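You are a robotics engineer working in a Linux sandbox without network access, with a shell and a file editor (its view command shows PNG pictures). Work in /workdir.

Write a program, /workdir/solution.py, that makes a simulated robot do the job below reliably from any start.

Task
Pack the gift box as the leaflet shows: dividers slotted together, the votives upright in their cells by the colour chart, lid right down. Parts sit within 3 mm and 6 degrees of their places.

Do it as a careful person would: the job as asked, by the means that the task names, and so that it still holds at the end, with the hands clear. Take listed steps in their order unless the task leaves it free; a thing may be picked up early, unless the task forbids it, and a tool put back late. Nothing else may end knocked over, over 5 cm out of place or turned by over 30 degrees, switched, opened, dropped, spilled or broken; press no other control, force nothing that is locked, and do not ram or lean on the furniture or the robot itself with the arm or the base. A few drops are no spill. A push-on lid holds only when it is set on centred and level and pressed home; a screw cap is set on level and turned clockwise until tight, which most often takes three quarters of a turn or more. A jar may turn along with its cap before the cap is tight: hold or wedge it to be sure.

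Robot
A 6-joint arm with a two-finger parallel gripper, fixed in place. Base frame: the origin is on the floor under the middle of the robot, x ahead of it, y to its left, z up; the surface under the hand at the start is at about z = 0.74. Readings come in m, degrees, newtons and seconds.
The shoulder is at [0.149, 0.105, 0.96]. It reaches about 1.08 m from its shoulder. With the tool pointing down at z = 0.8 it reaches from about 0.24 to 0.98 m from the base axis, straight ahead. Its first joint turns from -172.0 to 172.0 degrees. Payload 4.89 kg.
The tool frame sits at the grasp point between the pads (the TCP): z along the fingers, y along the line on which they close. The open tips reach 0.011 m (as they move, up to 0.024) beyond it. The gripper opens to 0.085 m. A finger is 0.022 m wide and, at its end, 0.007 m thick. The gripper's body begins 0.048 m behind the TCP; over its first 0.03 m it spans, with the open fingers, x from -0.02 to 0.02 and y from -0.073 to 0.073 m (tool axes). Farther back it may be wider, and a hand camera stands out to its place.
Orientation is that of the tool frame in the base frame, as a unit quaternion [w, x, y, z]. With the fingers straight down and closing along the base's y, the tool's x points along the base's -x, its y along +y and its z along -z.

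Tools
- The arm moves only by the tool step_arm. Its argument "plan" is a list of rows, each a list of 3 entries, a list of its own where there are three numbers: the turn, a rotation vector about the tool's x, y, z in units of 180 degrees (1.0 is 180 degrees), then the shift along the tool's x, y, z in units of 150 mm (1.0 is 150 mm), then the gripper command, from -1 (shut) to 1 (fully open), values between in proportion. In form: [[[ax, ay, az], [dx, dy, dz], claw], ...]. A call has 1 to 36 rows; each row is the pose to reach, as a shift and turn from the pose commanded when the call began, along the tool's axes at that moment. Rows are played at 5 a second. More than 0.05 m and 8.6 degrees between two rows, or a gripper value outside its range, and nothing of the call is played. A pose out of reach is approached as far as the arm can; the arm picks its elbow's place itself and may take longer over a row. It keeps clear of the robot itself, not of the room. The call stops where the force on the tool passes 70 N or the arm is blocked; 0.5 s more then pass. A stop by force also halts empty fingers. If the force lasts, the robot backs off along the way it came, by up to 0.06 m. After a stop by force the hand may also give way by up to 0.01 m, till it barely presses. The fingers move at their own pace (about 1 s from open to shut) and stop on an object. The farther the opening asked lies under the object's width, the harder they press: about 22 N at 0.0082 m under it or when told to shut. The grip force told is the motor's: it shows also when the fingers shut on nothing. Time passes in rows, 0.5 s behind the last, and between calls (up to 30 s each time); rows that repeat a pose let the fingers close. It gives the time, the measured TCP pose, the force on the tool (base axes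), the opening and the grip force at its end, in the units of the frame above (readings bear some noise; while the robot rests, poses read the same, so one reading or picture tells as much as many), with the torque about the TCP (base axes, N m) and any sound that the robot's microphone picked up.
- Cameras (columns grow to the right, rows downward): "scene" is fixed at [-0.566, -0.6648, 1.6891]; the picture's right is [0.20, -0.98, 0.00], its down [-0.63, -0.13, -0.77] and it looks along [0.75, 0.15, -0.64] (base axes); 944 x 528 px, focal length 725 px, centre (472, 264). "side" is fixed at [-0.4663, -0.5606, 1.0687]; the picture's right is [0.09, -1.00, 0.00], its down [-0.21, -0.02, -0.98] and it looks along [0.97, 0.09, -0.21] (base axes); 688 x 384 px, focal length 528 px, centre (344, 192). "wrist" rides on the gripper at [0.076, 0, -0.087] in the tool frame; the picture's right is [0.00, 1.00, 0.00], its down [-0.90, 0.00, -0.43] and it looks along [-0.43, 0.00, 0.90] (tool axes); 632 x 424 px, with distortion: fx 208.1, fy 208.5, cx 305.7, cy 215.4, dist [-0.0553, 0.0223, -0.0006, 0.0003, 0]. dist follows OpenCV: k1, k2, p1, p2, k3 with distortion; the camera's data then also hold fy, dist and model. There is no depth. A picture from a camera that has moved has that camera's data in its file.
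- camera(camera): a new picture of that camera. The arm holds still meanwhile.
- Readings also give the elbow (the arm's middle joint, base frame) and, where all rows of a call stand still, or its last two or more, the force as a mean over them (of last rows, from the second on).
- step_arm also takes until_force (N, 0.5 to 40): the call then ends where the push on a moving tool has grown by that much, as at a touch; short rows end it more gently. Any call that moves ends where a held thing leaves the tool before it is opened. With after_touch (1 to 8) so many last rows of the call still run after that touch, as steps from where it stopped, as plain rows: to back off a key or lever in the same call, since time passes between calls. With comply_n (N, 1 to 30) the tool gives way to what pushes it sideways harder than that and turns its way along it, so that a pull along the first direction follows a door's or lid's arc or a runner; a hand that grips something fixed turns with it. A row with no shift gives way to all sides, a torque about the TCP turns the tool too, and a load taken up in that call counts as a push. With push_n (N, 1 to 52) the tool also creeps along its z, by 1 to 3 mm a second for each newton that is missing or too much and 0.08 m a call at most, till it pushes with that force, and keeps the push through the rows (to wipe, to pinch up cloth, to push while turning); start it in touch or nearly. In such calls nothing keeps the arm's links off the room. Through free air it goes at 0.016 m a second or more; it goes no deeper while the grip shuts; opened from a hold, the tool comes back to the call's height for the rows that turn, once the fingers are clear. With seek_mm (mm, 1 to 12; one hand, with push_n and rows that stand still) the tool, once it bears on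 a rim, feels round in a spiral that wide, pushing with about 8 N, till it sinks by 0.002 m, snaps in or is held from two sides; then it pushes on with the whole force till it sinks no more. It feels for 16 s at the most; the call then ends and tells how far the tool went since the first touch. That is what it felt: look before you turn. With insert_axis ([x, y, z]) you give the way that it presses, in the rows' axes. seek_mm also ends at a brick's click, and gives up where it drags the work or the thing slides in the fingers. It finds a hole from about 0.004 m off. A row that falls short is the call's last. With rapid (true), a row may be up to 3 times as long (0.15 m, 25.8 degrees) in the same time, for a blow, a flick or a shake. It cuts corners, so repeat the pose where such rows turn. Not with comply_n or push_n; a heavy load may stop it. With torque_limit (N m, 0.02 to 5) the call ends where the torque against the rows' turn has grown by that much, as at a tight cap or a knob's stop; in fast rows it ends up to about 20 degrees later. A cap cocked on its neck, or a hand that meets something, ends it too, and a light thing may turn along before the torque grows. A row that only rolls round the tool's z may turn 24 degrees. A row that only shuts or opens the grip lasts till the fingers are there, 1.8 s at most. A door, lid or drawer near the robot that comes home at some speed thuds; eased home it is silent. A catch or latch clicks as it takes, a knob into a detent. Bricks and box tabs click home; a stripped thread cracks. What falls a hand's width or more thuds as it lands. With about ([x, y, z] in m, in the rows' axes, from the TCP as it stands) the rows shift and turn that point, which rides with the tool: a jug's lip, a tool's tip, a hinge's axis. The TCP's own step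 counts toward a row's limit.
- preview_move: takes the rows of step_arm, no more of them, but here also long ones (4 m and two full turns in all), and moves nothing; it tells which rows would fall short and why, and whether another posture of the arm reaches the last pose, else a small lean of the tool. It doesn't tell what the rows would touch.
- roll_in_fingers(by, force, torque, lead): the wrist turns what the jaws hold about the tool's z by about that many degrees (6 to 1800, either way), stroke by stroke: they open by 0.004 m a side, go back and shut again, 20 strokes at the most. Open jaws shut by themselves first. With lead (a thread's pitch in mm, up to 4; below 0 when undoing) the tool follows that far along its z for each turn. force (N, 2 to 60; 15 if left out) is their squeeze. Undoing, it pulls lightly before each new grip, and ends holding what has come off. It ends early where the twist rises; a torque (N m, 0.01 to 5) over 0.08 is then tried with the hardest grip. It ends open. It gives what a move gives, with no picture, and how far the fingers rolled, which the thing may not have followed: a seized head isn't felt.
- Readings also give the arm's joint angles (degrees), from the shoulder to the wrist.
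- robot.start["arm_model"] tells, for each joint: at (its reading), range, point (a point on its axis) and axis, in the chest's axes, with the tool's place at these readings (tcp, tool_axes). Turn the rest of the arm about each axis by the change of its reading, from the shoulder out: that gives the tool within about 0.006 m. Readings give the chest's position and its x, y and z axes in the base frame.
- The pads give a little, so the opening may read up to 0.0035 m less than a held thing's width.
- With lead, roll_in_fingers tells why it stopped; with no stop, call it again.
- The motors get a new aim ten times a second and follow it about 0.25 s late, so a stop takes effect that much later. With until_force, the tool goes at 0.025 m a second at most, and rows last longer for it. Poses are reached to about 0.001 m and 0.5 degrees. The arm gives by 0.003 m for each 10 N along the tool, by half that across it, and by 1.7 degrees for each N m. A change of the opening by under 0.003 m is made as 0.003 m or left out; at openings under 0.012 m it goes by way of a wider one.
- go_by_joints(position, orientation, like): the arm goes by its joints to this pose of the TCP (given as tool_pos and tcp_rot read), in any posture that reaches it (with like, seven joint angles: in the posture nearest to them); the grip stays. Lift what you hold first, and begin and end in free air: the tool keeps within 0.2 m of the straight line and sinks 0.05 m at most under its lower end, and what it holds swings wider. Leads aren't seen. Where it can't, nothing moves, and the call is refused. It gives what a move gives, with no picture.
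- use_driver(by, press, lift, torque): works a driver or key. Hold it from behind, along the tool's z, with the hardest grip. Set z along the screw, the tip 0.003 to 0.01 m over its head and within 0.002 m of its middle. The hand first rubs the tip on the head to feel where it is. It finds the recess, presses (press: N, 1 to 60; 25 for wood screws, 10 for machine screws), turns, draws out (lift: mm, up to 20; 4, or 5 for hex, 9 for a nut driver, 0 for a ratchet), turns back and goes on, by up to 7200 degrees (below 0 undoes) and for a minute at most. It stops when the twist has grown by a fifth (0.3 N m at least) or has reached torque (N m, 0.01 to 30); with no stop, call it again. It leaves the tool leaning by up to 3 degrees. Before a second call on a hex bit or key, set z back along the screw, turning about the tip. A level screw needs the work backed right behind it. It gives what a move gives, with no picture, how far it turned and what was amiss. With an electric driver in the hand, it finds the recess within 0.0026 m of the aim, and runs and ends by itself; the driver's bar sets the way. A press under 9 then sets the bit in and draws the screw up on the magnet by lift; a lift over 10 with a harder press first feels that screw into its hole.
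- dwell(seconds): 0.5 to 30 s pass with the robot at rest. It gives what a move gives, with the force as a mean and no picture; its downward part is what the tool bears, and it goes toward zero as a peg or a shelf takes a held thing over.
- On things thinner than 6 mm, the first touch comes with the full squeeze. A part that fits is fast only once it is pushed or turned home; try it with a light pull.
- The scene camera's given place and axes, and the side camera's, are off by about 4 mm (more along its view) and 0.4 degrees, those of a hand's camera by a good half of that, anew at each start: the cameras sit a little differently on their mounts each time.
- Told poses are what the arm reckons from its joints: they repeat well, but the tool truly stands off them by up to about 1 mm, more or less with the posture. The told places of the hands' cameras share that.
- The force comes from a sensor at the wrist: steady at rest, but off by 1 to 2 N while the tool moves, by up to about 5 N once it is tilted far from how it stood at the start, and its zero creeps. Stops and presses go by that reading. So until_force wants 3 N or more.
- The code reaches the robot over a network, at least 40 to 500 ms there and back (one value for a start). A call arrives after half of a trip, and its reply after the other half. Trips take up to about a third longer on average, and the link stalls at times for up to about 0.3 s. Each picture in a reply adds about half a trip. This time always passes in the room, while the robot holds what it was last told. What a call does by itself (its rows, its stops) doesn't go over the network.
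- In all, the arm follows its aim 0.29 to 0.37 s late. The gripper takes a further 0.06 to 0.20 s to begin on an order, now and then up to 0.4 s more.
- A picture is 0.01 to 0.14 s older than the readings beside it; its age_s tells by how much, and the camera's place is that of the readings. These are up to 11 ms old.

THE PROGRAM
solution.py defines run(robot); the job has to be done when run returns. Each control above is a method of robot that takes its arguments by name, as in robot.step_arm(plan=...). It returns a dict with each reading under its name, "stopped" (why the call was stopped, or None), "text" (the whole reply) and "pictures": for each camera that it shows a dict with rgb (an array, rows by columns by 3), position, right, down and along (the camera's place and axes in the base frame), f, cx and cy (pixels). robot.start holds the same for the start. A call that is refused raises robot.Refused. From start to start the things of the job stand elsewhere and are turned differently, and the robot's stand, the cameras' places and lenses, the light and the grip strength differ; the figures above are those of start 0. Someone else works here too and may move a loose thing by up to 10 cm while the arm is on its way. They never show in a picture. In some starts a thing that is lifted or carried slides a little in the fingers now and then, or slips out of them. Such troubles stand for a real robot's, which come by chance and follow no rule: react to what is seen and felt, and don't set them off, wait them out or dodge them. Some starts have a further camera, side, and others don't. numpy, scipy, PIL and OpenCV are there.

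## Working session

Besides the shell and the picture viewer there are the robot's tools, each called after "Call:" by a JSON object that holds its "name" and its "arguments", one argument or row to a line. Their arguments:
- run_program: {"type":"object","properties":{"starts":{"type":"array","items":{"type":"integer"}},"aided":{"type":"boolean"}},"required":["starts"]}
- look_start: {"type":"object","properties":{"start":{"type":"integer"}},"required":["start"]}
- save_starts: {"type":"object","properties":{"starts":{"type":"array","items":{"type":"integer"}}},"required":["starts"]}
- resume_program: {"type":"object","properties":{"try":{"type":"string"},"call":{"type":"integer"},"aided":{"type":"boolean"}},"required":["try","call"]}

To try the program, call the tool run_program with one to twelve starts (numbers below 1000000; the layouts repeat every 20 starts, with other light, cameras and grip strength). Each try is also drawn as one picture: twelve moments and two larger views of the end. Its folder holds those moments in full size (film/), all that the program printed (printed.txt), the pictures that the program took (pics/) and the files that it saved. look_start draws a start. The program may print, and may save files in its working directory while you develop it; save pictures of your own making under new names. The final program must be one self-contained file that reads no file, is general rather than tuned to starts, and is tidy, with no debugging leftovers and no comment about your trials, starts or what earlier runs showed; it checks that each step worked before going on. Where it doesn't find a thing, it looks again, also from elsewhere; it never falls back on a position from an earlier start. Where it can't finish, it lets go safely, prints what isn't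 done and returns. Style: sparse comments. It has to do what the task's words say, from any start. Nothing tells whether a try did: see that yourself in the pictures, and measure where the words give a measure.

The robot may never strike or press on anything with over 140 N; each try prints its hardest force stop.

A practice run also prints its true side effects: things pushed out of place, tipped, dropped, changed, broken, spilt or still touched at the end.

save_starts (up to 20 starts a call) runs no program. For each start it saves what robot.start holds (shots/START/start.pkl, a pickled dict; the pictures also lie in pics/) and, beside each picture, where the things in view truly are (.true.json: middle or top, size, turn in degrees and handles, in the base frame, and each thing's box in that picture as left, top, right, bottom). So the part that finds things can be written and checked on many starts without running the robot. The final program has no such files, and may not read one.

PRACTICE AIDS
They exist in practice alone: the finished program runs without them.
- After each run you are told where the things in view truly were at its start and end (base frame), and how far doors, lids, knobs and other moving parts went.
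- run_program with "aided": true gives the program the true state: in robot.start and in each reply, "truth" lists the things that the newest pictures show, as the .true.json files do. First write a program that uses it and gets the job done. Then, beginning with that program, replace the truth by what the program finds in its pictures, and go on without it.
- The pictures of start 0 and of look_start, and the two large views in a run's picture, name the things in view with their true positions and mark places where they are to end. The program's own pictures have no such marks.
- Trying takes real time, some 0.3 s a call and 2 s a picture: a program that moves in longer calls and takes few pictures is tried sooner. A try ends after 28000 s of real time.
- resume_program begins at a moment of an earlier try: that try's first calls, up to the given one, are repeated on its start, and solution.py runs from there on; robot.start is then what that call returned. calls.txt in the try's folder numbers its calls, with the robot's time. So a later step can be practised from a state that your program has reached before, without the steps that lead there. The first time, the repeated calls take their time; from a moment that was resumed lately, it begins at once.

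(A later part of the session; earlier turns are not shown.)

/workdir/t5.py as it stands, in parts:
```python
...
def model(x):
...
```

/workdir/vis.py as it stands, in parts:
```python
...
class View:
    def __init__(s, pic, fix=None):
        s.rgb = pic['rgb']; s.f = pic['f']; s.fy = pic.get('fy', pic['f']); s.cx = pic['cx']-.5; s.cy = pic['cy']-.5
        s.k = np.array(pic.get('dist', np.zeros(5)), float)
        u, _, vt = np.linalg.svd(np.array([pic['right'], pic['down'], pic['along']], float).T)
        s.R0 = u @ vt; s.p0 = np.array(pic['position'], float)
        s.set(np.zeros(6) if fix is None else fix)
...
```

```bash
mkdir -p /workdir/src; cd /workdir; cat > src/a_view.py <<'E'
"""Packs the votive gift box: dividers, votives by the colour chart, lid."""
import cv2
import numpy as np
from scipy import ndimage
from scipy.spatial.transform import Rotation

TABLE = 0.74
DOWN = np.diag([-1.0, 1.0, -1.0])
UP = np.array([0.0, 0.0, 1.0])
CAMERA_AT = np.array([0.0757, 0.0, -0.0872])
CAMERA_AXES = np.array([[0, 1, 0], [-0.90254, 0, -0.4306], [-0.4306, 0, 0.90254]]).T

# log(red / green) and log(blue / green), relative to the table top
HUES = {'table': (0.0, 0.0), 'cream': (0.04, -0.11), 'ribbon': (0.15, -0.07),
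        'green': (-0.25, -0.11), 'brown': (0.23, -0.35), 'pink': (0.46, 0.0),
        'blue': (-0.36, 0.13), 'yellow': (0.24, -0.70)}
KINDS = list(HUES) + ['dark']
COLOURS = ('pink', 'blue', 'yellow')
CHANNELS = {'light': (1 / 3, 1 / 3, 1 / 3), 'shade': (-1 / 3, -1 / 3, -1 / 3),
            'brown': (1, 0, -1), 'pink': (1, -0.7, -0.3), 'blue': (-1, 0.3, 0.7),
            'yellow': (0.3, 0.7, -1), 'red': (1, 0, 0), 'unred': (-1, 0, 0)}


def turn(axis, degrees):
    return Rotation.from_euler(axis, degrees, degrees=True).as_matrix()


def frame(position=(0, 0, 0), axes=np.eye(3)):
    result = np.eye(4)
    result[:3, :3], result[:3, 3] = axes, position
    return result


def level(x, y, z, yaw=0.0):
    return frame((x, y, z), turn('z', yaw))


def nudge(step):
    return frame(step[:3], Rotation.from_rotvec(step[3:6]).as_matrix())


def carry(pose, points):
    return np.asarray(points, float) @ pose[:3, :3].T + pose[:3, 3]


def inverse(pose):
    return np.linalg.inv(pose)


def wrap(angle, period=360.0):
    return (angle + period / 2) % period - period / 2


def heading(vector):
    return np.degrees(np.arctan2(vector[1], vector[0]))


def yaw_of(pose):
    return heading(pose[:3, 0])


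def tilt_of(pose):
    return np.degrees(np.arccos(np.clip(pose[2, 2], -1, 1)))


def apart(a, b):
    return np.linalg.norm(a[:2, 3] - b[:2, 3])


def unit(vectors):
    return vectors / np.maximum(np.linalg.norm(vectors, axis=-1, keepdims=True), 1e-12)


def grid(xs, ys, zs):
    return np.stack(np.meshgrid(xs, ys, zs, indexing='ij'), -1).reshape(-1, 3).astype(float)


def ring(radius, z, count):
    angles = np.arange(count) * 2 * np.pi / count
    return np.c_[radius * np.cos(angles), radius * np.sin(angles), np.full(count, z)]


def fourfold(points):
    return np.vstack([np.asarray(points, float) @ turn('z', 90 * k).T for k in range(4)])


def tip_length(opening):
    return 0.0237 - 0.0127 * (opening / 0.085) ** 2.5


class View:
    """A picture with its camera's geometry and its pixels sorted by colour."""

    def __init__(self, picture, mount=np.eye(4), opening=None, white=None):
        self.focal = np.array([picture['f'], picture.get('fy', picture['f'])])
        self.centre = np.array([picture['cx'], picture['cy']]) - 0.5
        self.lens = np.array(picture.get('dist', np.zeros(5)), float)
        u, _, vt = np.linalg.svd(np.array([picture[k] for k in ('right', 'down', 'along')], float).T)
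        self.told = frame(picture['position'], u @ vt)
        self.pose = self.told @ mount
        self.tool = self.told @ inverse(frame(CAMERA_AT, CAMERA_AXES))
        raw = np.asarray(picture['rgb'], np.float32)[..., :3]
        self.white = self.neutral(raw) if white is None else white
        self.rgb = raw / np.float32(self.white)
        self.hidden = np.zeros(raw.shape[:2], np.uint8)
        if opening is not None:
            self.hide_hand(opening)
        self.kinds = self.classify()
        self.cache = {}

    @staticmethod
    def neutral(raw):
        """The colour cast, taken from the bluest large grey area: the table top."""
        logs = np.log(cv2.blur(raw, (5, 5))[::3, ::3].reshape(-1, 3) + 4)
        hue = logs[:, [0, 2]] - logs[:, [1]]
        hue = hue[(logs[:, 1] > np.median(logs[:, 1]) - 0.3) & (np.abs(hue) < 0.17).all(1)]
        if len(hue) < 100:
            return np.ones(3)
        blueness = hue[:, 1] - hue[:, 0]
        red, blue = np.median(hue[blueness >= np.percentile(blueness, 85)], 0)
        return np.exp([red, 0.0, blue])

    def classify(self):
        smooth = cv2.GaussianBlur(self.rgb, (0, 0), 0.8) + 4
        red, blue = np.log(smooth[..., 0] / smooth[..., 1]), np.log(smooth[..., 2] / smooth[..., 1])
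        kinds = np.argmin([(red - u) ** 2 + (blue - v) ** 2 for u, v in HUES.values()], 0)
        dark = (kinds < 3) & (smooth[..., 1] < 0.36 * np.percentile(smooth[::4, ::4, 1], 90))
        return np.where(dark, KINDS.index('dark'), kinds).astype(np.uint8)

    def hide_hand(self, opening):
        half, tip = opening / 2, tip_length(opening) + 0.001
        pad = (0.012, [(half - 0.001, tip), (half + 0.009, tip), (half + 0.016, tip - 0.02),
                       (half - 0.001, tip - 0.04), (half + 0.016, tip - 0.04)])
        link = (0.02, [(half + 0.001, tip - 0.042), (half + 0.02, tip - 0.04), (half + 0.036, tip - 0.055),
                       (0.076, -0.07), (0.02, -0.09), (half / 2, -0.06)])
        palm = (0.03, [(0, -0.06), (0.04, -0.06), (0.04, -0.09), (0, -0.09)])
        for side in (1, -1):
            for depth, outline in (pad, link, palm):
                self.hide(carry(self.tool, [(x, side * y, z) for x in (-depth, depth) for y, z in outline]))
        self.hidden[:6] = 1
        self.hidden = cv2.dilate(self.hidden, np.ones((5, 5), np.uint8))

    def outline(self, points):
        """The mask of a convex body."""
        mask = np.zeros_like(self.hidden)
        corners = np.round(self.project(points)).astype(np.int32)
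        return cv2.fillConvexPoly(mask, cv2.convexHull(corners), 1)

    def hide(self, points):
        self.hidden |= self.outline(points)

    def plain(self, points, pose=None):
        """Image coordinates at unit focal length, before the lens distorts them."""
        pose = self.pose if pose is None else pose
        local = (np.asarray(points) - pose[:3, 3]) @ pose[:3, :3]
        return np.clip(local[..., :2] / np.maximum(local[..., 2:], 1e-4), -2.5, 2.5)

    def project(self, points, pose=None):
        xy = self.plain(points, pose)
        x, y = xy[..., 0], xy[..., 1]
        k1, k2, p1, p2, k3 = self.lens
        r = x * x + y * y
        gain = 1 + r * (k1 + r * (k2 + r * k3))
        bent = np.stack([x * gain + 2 * p1 * x * y + p2 * (r + 2 * x * x),
                         y * gain + p1 * (r + 2 * y * y) + 2 * p2 * x * y], -1)
        return bent * self.focal + self.centre

    def read(self, image, pixels, outside=0.0):
        pixels = np.asarray(pixels, np.float32)
        flat = pixels.reshape(len(pixels), -1, 2)
        values = cv2.remap(image, flat, None, cv2.INTER_LINEAR,
                           borderMode=cv2.BORDER_CONSTANT, borderValue=outside)
        return values.reshape(pixels.shape[:-1])

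    def layer(self, name):
        """A 0..1 map of kinds joined by '|'; a leading '!' inverts it."""
        if name not in self.cache:
            wanted = [KINDS.index(kind) for kind in name.lstrip('!').split('|')]
            self.cache[name] = (np.isin(self.kinds, wanted) != name.startswith('!')).astype(np.float32)
        return self.cache[name]

    def channel(self, name):
        if ('channel', name) not in self.cache:
            self.cache['channel', name] = self.rgb @ np.float32(CHANNELS[name])
        return self.cache['channel', name]

    def open_at(self, pixels):
        return self.read(np.float32(self.hidden == 0), pixels) > 0.99

    def share(self, name, points):
        """The share of the visible points that show this kind; NaN if few are visible."""
        pixels = self.project(points)
        seen = self.open_at(pixels)
        return float(self.read(self.layer(name), pixels)[seen].mean()) if seen.mean() > 0.25 else np.nan
E
cat > t7.py <<'E'
exec(open('src/a_view.py').read())
import pickle
PAL=np.array([(200,200,255),(255,255,200),(255,170,220),(0,140,0),(140,80,20),(255,0,60),(0,60,255),(255,220,0),(0,0,0)],np.uint8)
S=pickle.load(open('runs/004_start0/shots.pkl','rb'))
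ims=[]
def show(v):
    im=PAL[v.kinds].copy(); im[v.hidden>0]=im[v.hidden>0]//2+60
    ims.append(cv2.resize(im,(632,424),interpolation=cv2.INTER_NEAREST))
w=View(S[23][1]).white
for i,s in enumerate(S): print(i,np.log(View(s[1]).white).round(3)[[0,2]],end=' ')
for i in (23,8,16,11,25,19): show(View(S[i][1],opening=S[i][2]['gripper_width'],white=w))
for i,c in ((7,'wrist'),(4,'wrist'),(6,'wrist'),(10,'wrist'),(18,'scene'),(9,'scene')):
    v=View(pickle.load(open(f'shots/{i}/start.pkl','rb'))['pictures'][c],opening=.085 if c=='wrist' else None); show(v); print(np.log(v.white))
cv2.imwrite('pics/a.png',np.vstack([np.hstack(ims[i:i+3]) for i in range(0,12,3)])[...,::-1])
E
python3 t7.py
```

```text
0 [-0.069  0.039] 1 [-0.07  0.04] 2 [-0.069  0.04 ] 3 [-0.068  0.038] 4 [-0.068  0.04 ] 5 [-0.068  0.038] 6 [-0.07   0.038] 7 [-0.073  0.041] 8 [-0.07  0.04] 9 [-0.07   0.039] 10 [-0.069  0.039] 11 [-0.069  0.039] 12 [-0.073  0.039] 13 [-0.074  0.041] 14 [-0.076  0.042] 15 [-0.077  0.042] 16 [-0.073  0.04 ] 17 [-0.072  0.039] 18 [-0.073  0.04 ] 19 [-0.075  0.04 ] 20 [-0.072  0.039] 21 [-0.074  0.041] 22 [-0.069  0.038] 23 [-0.069  0.038] 24 [-0.067  0.038] 25 [-0.067  0.038] 26 [-0.066  0.037] 27 [-0.066  0.038] [0.01442122 0.         0.00888705]
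[-0.00406361  0.          0.04153013]
[-0.029495    0.          0.01497364]
[0.02719355 0.         0.00205183]
[ 0.0014739   0.         -0.03396869]
[-0.0596633  0.         0.0263381]
```

View /workdir/pics/a.png

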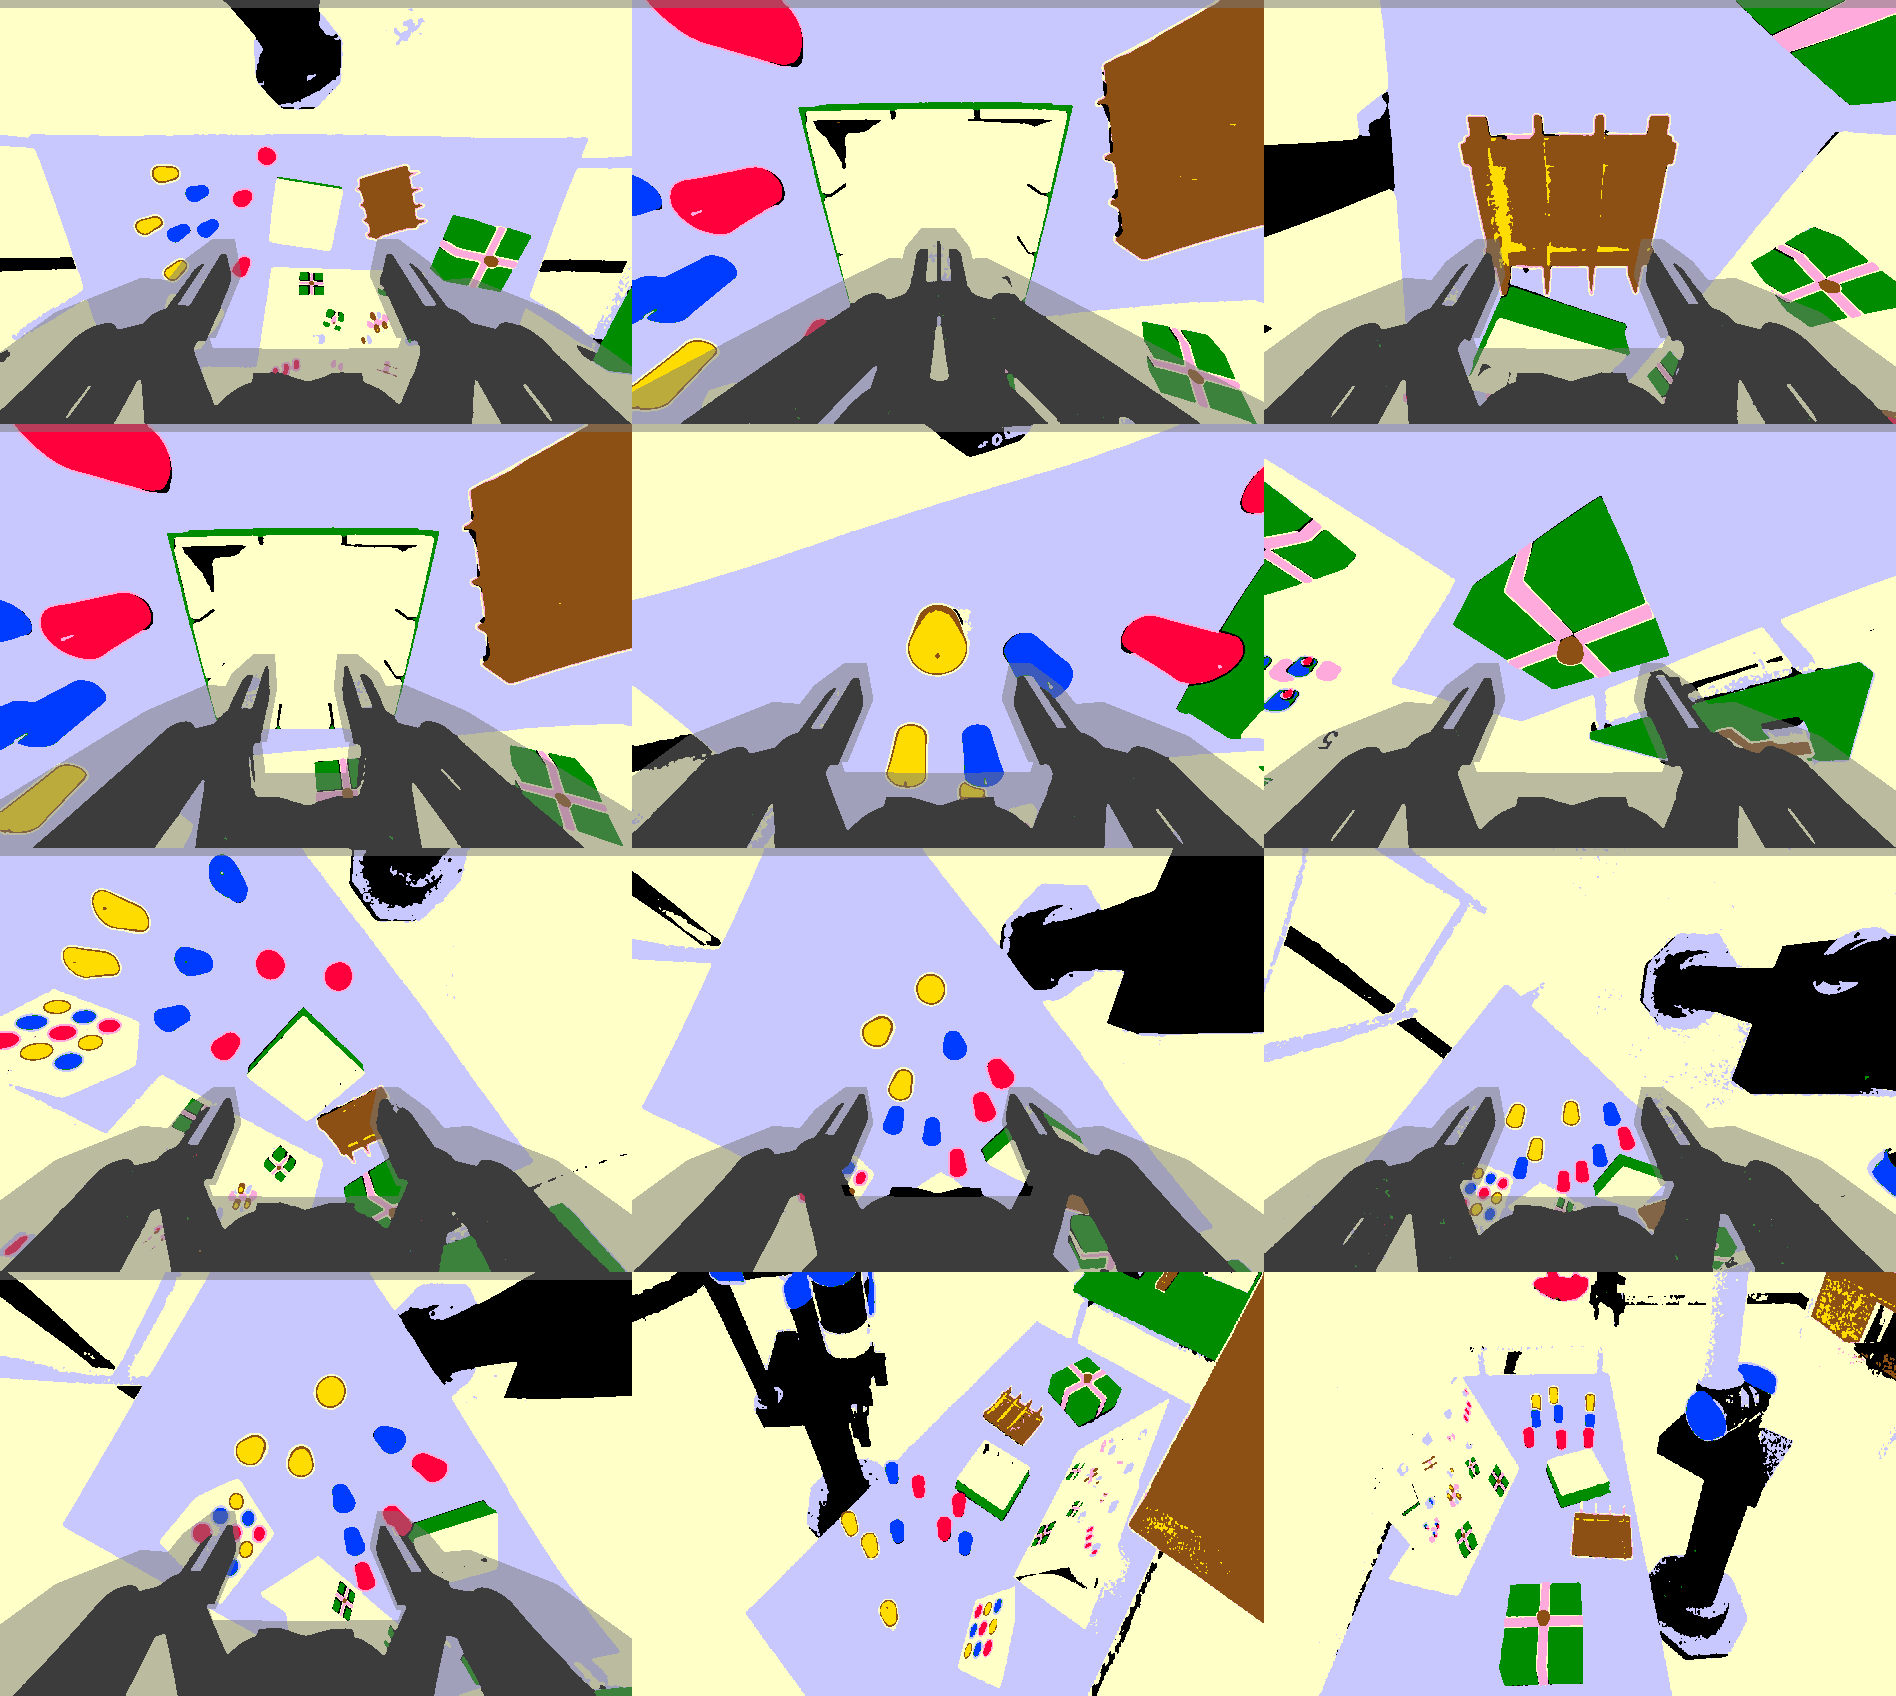

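```bash
cd /workdir; cat > src/b_fit.py <<'E'


def search(views, parts, yaws, centre, radius, pitch=0.004, count=1, spacing=0.03, unseen=0.45):
    """Slides a template over the table. Each part is a kind and points that should show it.

    Returns the best (score, pose) pairs; the score is the product of the parts' shares.
    """
    margin = int(max(np.linalg.norm(points[:, :2], axis=1).max() for _, points in parts) / pitch) + 2
    size = 2 * int(radius / pitch) + 1
    steps = (np.arange(size + 2 * margin) - margin - size // 2) * pitch
    planes, maps = {}, {}

    def plan(kind, z):
        if z not in planes:
            points = grid(centre[0] + steps, centre[1] + steps, [TABLE + z]).reshape(len(steps), -1, 3)
            pixels = [view.project(points) for view in views]
            planes[z] = [(view, at, view.open_at(at)) for view, at in zip(views, pixels)]
        if (kind, z) not in maps:
            total = sum(view.read(view.layer(kind), at) * seen for view, at, seen in planes[z])
            number = sum(np.float32(seen) for _, _, seen in planes[z])
            maps[kind, z] = np.where(number > 0, total / np.maximum(number, 1), np.float32(unseen))
        return maps[kind, z]

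    best, best_yaw = np.zeros((size, size), np.float32), np.zeros((size, size))
    for yaw in yaws:
        score = np.ones_like(best)
        for kind, points in parts:
            total = np.zeros_like(best)
            shifts = np.round((points @ turn('z', yaw).T)[:, :2] / pitch).astype(int) + margin
            for (i, j), z in zip(shifts, points[:, 2]):
                total += plan(kind, round(z, 4))[i:i + size, j:j + size]
            score *= total / len(points)
        score = cv2.GaussianBlur(score, (0, 0), 0.7)
        best_yaw[score > best] = yaw
        best = np.maximum(best, score)
    found = []
    offsets = steps[margin:-margin]
    for _ in range(count):
        i, j = np.unravel_index(best.argmax(), best.shape)
        found.append((float(best[i, j]), level(centre[0] + offsets[i], centre[1] + offsets[j], TABLE, best_yaw[i, j])))
        best[np.hypot(offsets[:, None] - offsets[i], offsets[None] - offsets[j]) < spacing] = 0
    return found


class Edges:
    """Points on a body's edges, in its own frame. The channel rises towards `bright`."""

    def __init__(self, points, along, bright, channel):
        self.points = np.asarray(points, float).reshape(-1, 3)
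        self.along = np.broadcast_to(np.asarray(along, float), self.points.shape)
        self.bright = np.broadcast_to(np.asarray(bright, float), self.points.shape)
        self.channel = channel

    def where(self, keep):
        return Edges(self.points[keep], self.along[keep], self.bright[keep], self.channel)


def silhouette(view, pose, corners, channel, gap=3.0):
    """The outline of a convex body as this view sees it."""
    flat = view.plain(carry(pose, corners)) * view.focal
    hull = cv2.convexHull(np.float32(flat), returnPoints=False)[:, 0]
    first, second = hull, np.roll(hull, -1)
    lengths = np.linalg.norm(flat[second] - flat[first], axis=1)
    ends = np.cumsum(lengths)
    marks = np.arange(gap / 2, max(ends[-1], gap), max(gap, ends[-1] / 300))
    side = np.minimum(np.searchsorted(ends, marks), len(ends) - 1)
    along = corners[second[side]] - corners[first[side]]
    points = corners[second[side]] - along * ((ends[side] - marks) / np.maximum(lengths[side], 1e-6))[:, None]
    return Edges(points, unit(along), unit(corners.mean(0) - points), channel)


def trace(view, pose, edges, reach):
    """Finds each edge point in the picture: body points, found pixels, normals, which were found."""
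    world = carry(pose, edges.points)
    pixels = view.project(world)
    tangent = unit(view.project(world + 1e-4 * edges.along @ pose[:3, :3].T) - pixels)
    normal = tangent[:, ::-1] * (1, -1)
    towards = view.project(world + 1e-4 * edges.bright @ pose[:3, :3].T) - pixels
    normal = normal * np.sign((towards * normal).sum(1))[:, None]
    seen = view.open_at((pixels[:, None] + np.array([-2, 2])[:, None] * normal[:, None])).all(1)
    if not seen.any():
        return np.zeros((0, 3)), np.zeros((0, 2)), np.zeros((0, 2)), np.zeros(0, bool)
    pixels, normal, tangent = pixels[seen], normal[seen], tangent[seen]
    offsets = np.arange(-reach - 2, reach + 2.01, 0.5)
    comb = (pixels[:, None, None] + offsets[:, None, None] * normal[:, None, None]
            + np.array([-1, 0, 1])[:, None] * tangent[:, None, None])
    profile = view.read(view.channel(edges.channel), comb).mean(2)
    slope = 2 * ndimage.gaussian_filter1d(profile, 1.2, axis=1, order=1)[:, 3:-3]
    offsets = offsets[3:-3]
    rows, k = np.arange(len(slope)), slope[:, 1:-1].argmax(1) + 1
    before, top, after = slope[rows, k - 1], slope[rows, k], slope[rows, k + 1]
    shift = offsets[k] + 0.5 * np.clip((before - after) / np.minimum(2 * (before - 2 * top + after), -1e-6), -1, 1)
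    found = (top >= before) & (top >= after) & (top > 3.0)
    return edges.points[seen], pixels + shift[:, None] * normal, normal, found


def settle(residuals, start, spread, scale):
    """Robust Gauss-Newton; `spread` says how far each unknown may be expected to stray from 0."""
    values, spread = np.array(start, float), np.asarray(spread, float)
    free = np.flatnonzero(spread)
    for _ in range(5):
        misses = residuals(values)
        slopes = np.array([(residuals(values + 1e-6 * np.eye(len(values))[k]) - misses) / 1e-6 for k in free]).T
        weighted = slopes.T / (1 + (misses / scale) ** 2)
        prior = 1 / spread[free] ** 2
        values[free] -= np.linalg.solve(weighted @ slopes + np.diag(prior), weighted @ misses + prior * values[free])
    return values


def fit(views, model, pose, spread, reaches=(6, 3, 2)):
    """Fits a body's pose to its edges. Returns it with the share of edge points that agree."""
    step = np.zeros(6)
    for reach in reaches:
        now = pose @ nudge(step)
        traced = [(view,) + trace(view, now, edges, reach) for view in views for edges in model(view, now)]
        traced = [item for item in traced if len(item[1])]
        if sum(item[4].sum() for item in traced) < 8:
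            return pose, 0.0

        def residuals(values):
            moved = pose @ nudge(values)
            return np.concatenate([((view.project(carry(moved, points)) - pixels) * normal).sum(1)[found]
                                   for view, points, pixels, normal, found in traced])

        step = settle(residuals, step, spread, max(0.5, reach / 4))
    return pose @ nudge(step), float((np.abs(residuals(step)) < 1).sum() / sum(len(item[1]) for item in traced))
E
cat > t8.py <<'E'
exec(open('src/a_view.py').read()); exec(open('src/b_fit.py').read())
import pickle
from scipy.optimize import least_squares
np.set_printoptions(suppress=True,linewidth=200,precision=4)
S=pickle.load(open('runs/004_start0/shots.pkl','rb'))
S3=pickle.load(open('runs/003_start0/shots.pkl','rb'))
print([t for t in S3[-1]['truth'] if t['name'] in('leaflet','colour chart')])
M=nudge(np.r_[np.array([-.84,-1.77,6.09])/1e3,np.radians([.06,.16,.17])])
V=[View(s[1],M,s[2]['gripper_width']) for s in S]
def joint(views,model,x0,steps=(5,3,2,2)):
    x=np.array(x0,float)
    for reach in steps:
        obs=[]
        for v in views:
            for fn in model:
                e=fn(v,x); 
                if e is None: continue
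                pts,px,n,ok=trace(v,np.eye(4),e[0],reach); obs.append((v,e,pts[ok],px[ok],n[ok]))
        yield x,obs
# votive: radius at top and bottom, heights
def vot(x): return np.vstack([ring(x[2],x[4],72),ring(x[2]-.002,x[4]+.002,72),ring(x[3],.7395,72)])+[x[0],x[1],0]
x=np.array([.165,-.565,.0195,.018,.787])
for reach in (6,4,3,2):
    obs=[]
    for v in V[24:28]:
        e=silhouette(v,np.eye(4),vot(x),'yellow'); p,px,n,ok=trace(v,np.eye(4),e,reach); obs.append((v,px[ok],n[ok]))
    def res(x):
        return np.concatenate([((v.project(vot(x))[None]-px[:,None])*-n[:,None]).sum(2).max(1) for v,px,n in obs])
    o=least_squares(res,x,loss='cauchy',f_scale=.5,x_scale=.001); x=o.x; print('votive',x,np.median(abs(o.fun)))
# lid
def lid(x): return carry(level(x[0],x[1],0,x[2]),grid([-x[3],x[3]],[-x[3],x[3]],[.7395,x[4]]))
x=np.array([.841,-.164,123,.081,.802])
for reach in (8,4,3,2):
    obs=[]
    for v in V[18:22]:
        e=silhouette(v,np.eye(4),lid(x),'unred'); p,px,n,ok=trace(v,np.eye(4),e,reach)
        loc=carry(inverse(level(x[0],x[1],0,x[2])),p[ok]); loc[:,:2]/=x[3]; loc[:,2]=(loc[:,2]-.7395)/(x[4]-.7395); obs.append((v,loc,px[ok],n[ok]))
    def res(x):
        return np.concatenate([((v.project(carry(level(x[0],x[1],.7395,x[2]),loc*[x[3],x[3],x[4]-.7395]))-px)*n).sum(1) for v,loc,px,n in obs])
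    o=least_squares(res,x,loss='cauchy',f_scale=.5,x_scale=.001); x=o.x; print('lid',x,np.median(abs(o.fun)))
lx=x
def rect(v,T,a,b,res):
    g=grid(np.arange(-a,a,res),np.arange(-b,b,res),[0]); n=len(np.arange(-a,a,res))
    uv=v.project(carry(T,g)).reshape(n,-1,2).transpose(1,0,2)[::-1].astype(np.float32)
    im=cv2.remap(v.rgb,uv,None,cv2.INTER_CUBIC).clip(0,255)
    for k in np.arange(-30,31):
        X=int(round((k*.01+a)/res)); Y=int(round((k*.01+b)/res)); c=np.array((255,0,0) if k else (255,255,0))
        if 0<=X<im.shape[1]: im[:,X]=im[:,X]*.6+c*.4
        if 0<=Y<im.shape[0]: im[Y]=im[Y]*.6+c*.4
    return im.astype(np.uint8)
def vert(v,c,z):
    d=c-v.pose[:2,3]; return frame((c[0],c[1],z),turn('z',heading(d)-90)@turn('x',90))
a=rect(V[20],level(lx[0],lx[1],lx[4],lx[2]),.09,.09,.0003)
b=rect(V[20],level(lx[0],lx[1],.8235,lx[2]),.03,.03,.0001)
sv=View(pickle.load(open('shots/0/start.pkl','rb'))['pictures']['side'])
c=rect(sv,vert(sv,lx[:2],.80),.06,.06,.0002)
d=rect(V[19],vert(V[19],lx[:2],.81),.03,.03,.0001)
e=rect(V[26],vert(V[26],np.array([.165,-.565]),.77),.06,.06,.0002)
f=rect(V[26],frame((.434,-.824,.809),turn('z',-123)@turn('x',62)),.09,.09,.0003)
cv2.imwrite('pics/a.png',np.vstack([np.hstack([a,b,c]),np.hstack([d,e,f])])[...,::-1])
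E
python3 t8.py
```

```text
[{'name': 'leaflet', 'centre': [0.719, -0.503, 0.873], 'size': [0.42, 0.193, 0.265], 'yaw': -137.0, 'tilt': 0, 'foot_top_z': [0.74, 1.005]}]
votive [ 0.1643 -0.5643  0.0192  0.0174  0.787 ] 0.23554514689385275
votive [ 0.1644 -0.5643  0.0192  0.0176  0.7871] 0.2373469013627585
votive [ 0.1644 -0.5643  0.0192  0.0176  0.7871] 0.23320318054691858
votive [ 0.1643 -0.5643  0.0192  0.0174  0.787 ] 0.22807593275454546
lid [  0.8403  -0.1647 122.3882   0.0809   0.8021] 0.11041744561876654
lid [  0.8403  -0.1646 122.3908   0.0809   0.8021] 0.10022193705715193
lid [  0.8403  -0.1646 122.3911   0.0809   0.8021] 0.09848178613727063
lid [  0.8403  -0.1646 122.3929   0.0809   0.8021] 0.0993494145850581
```

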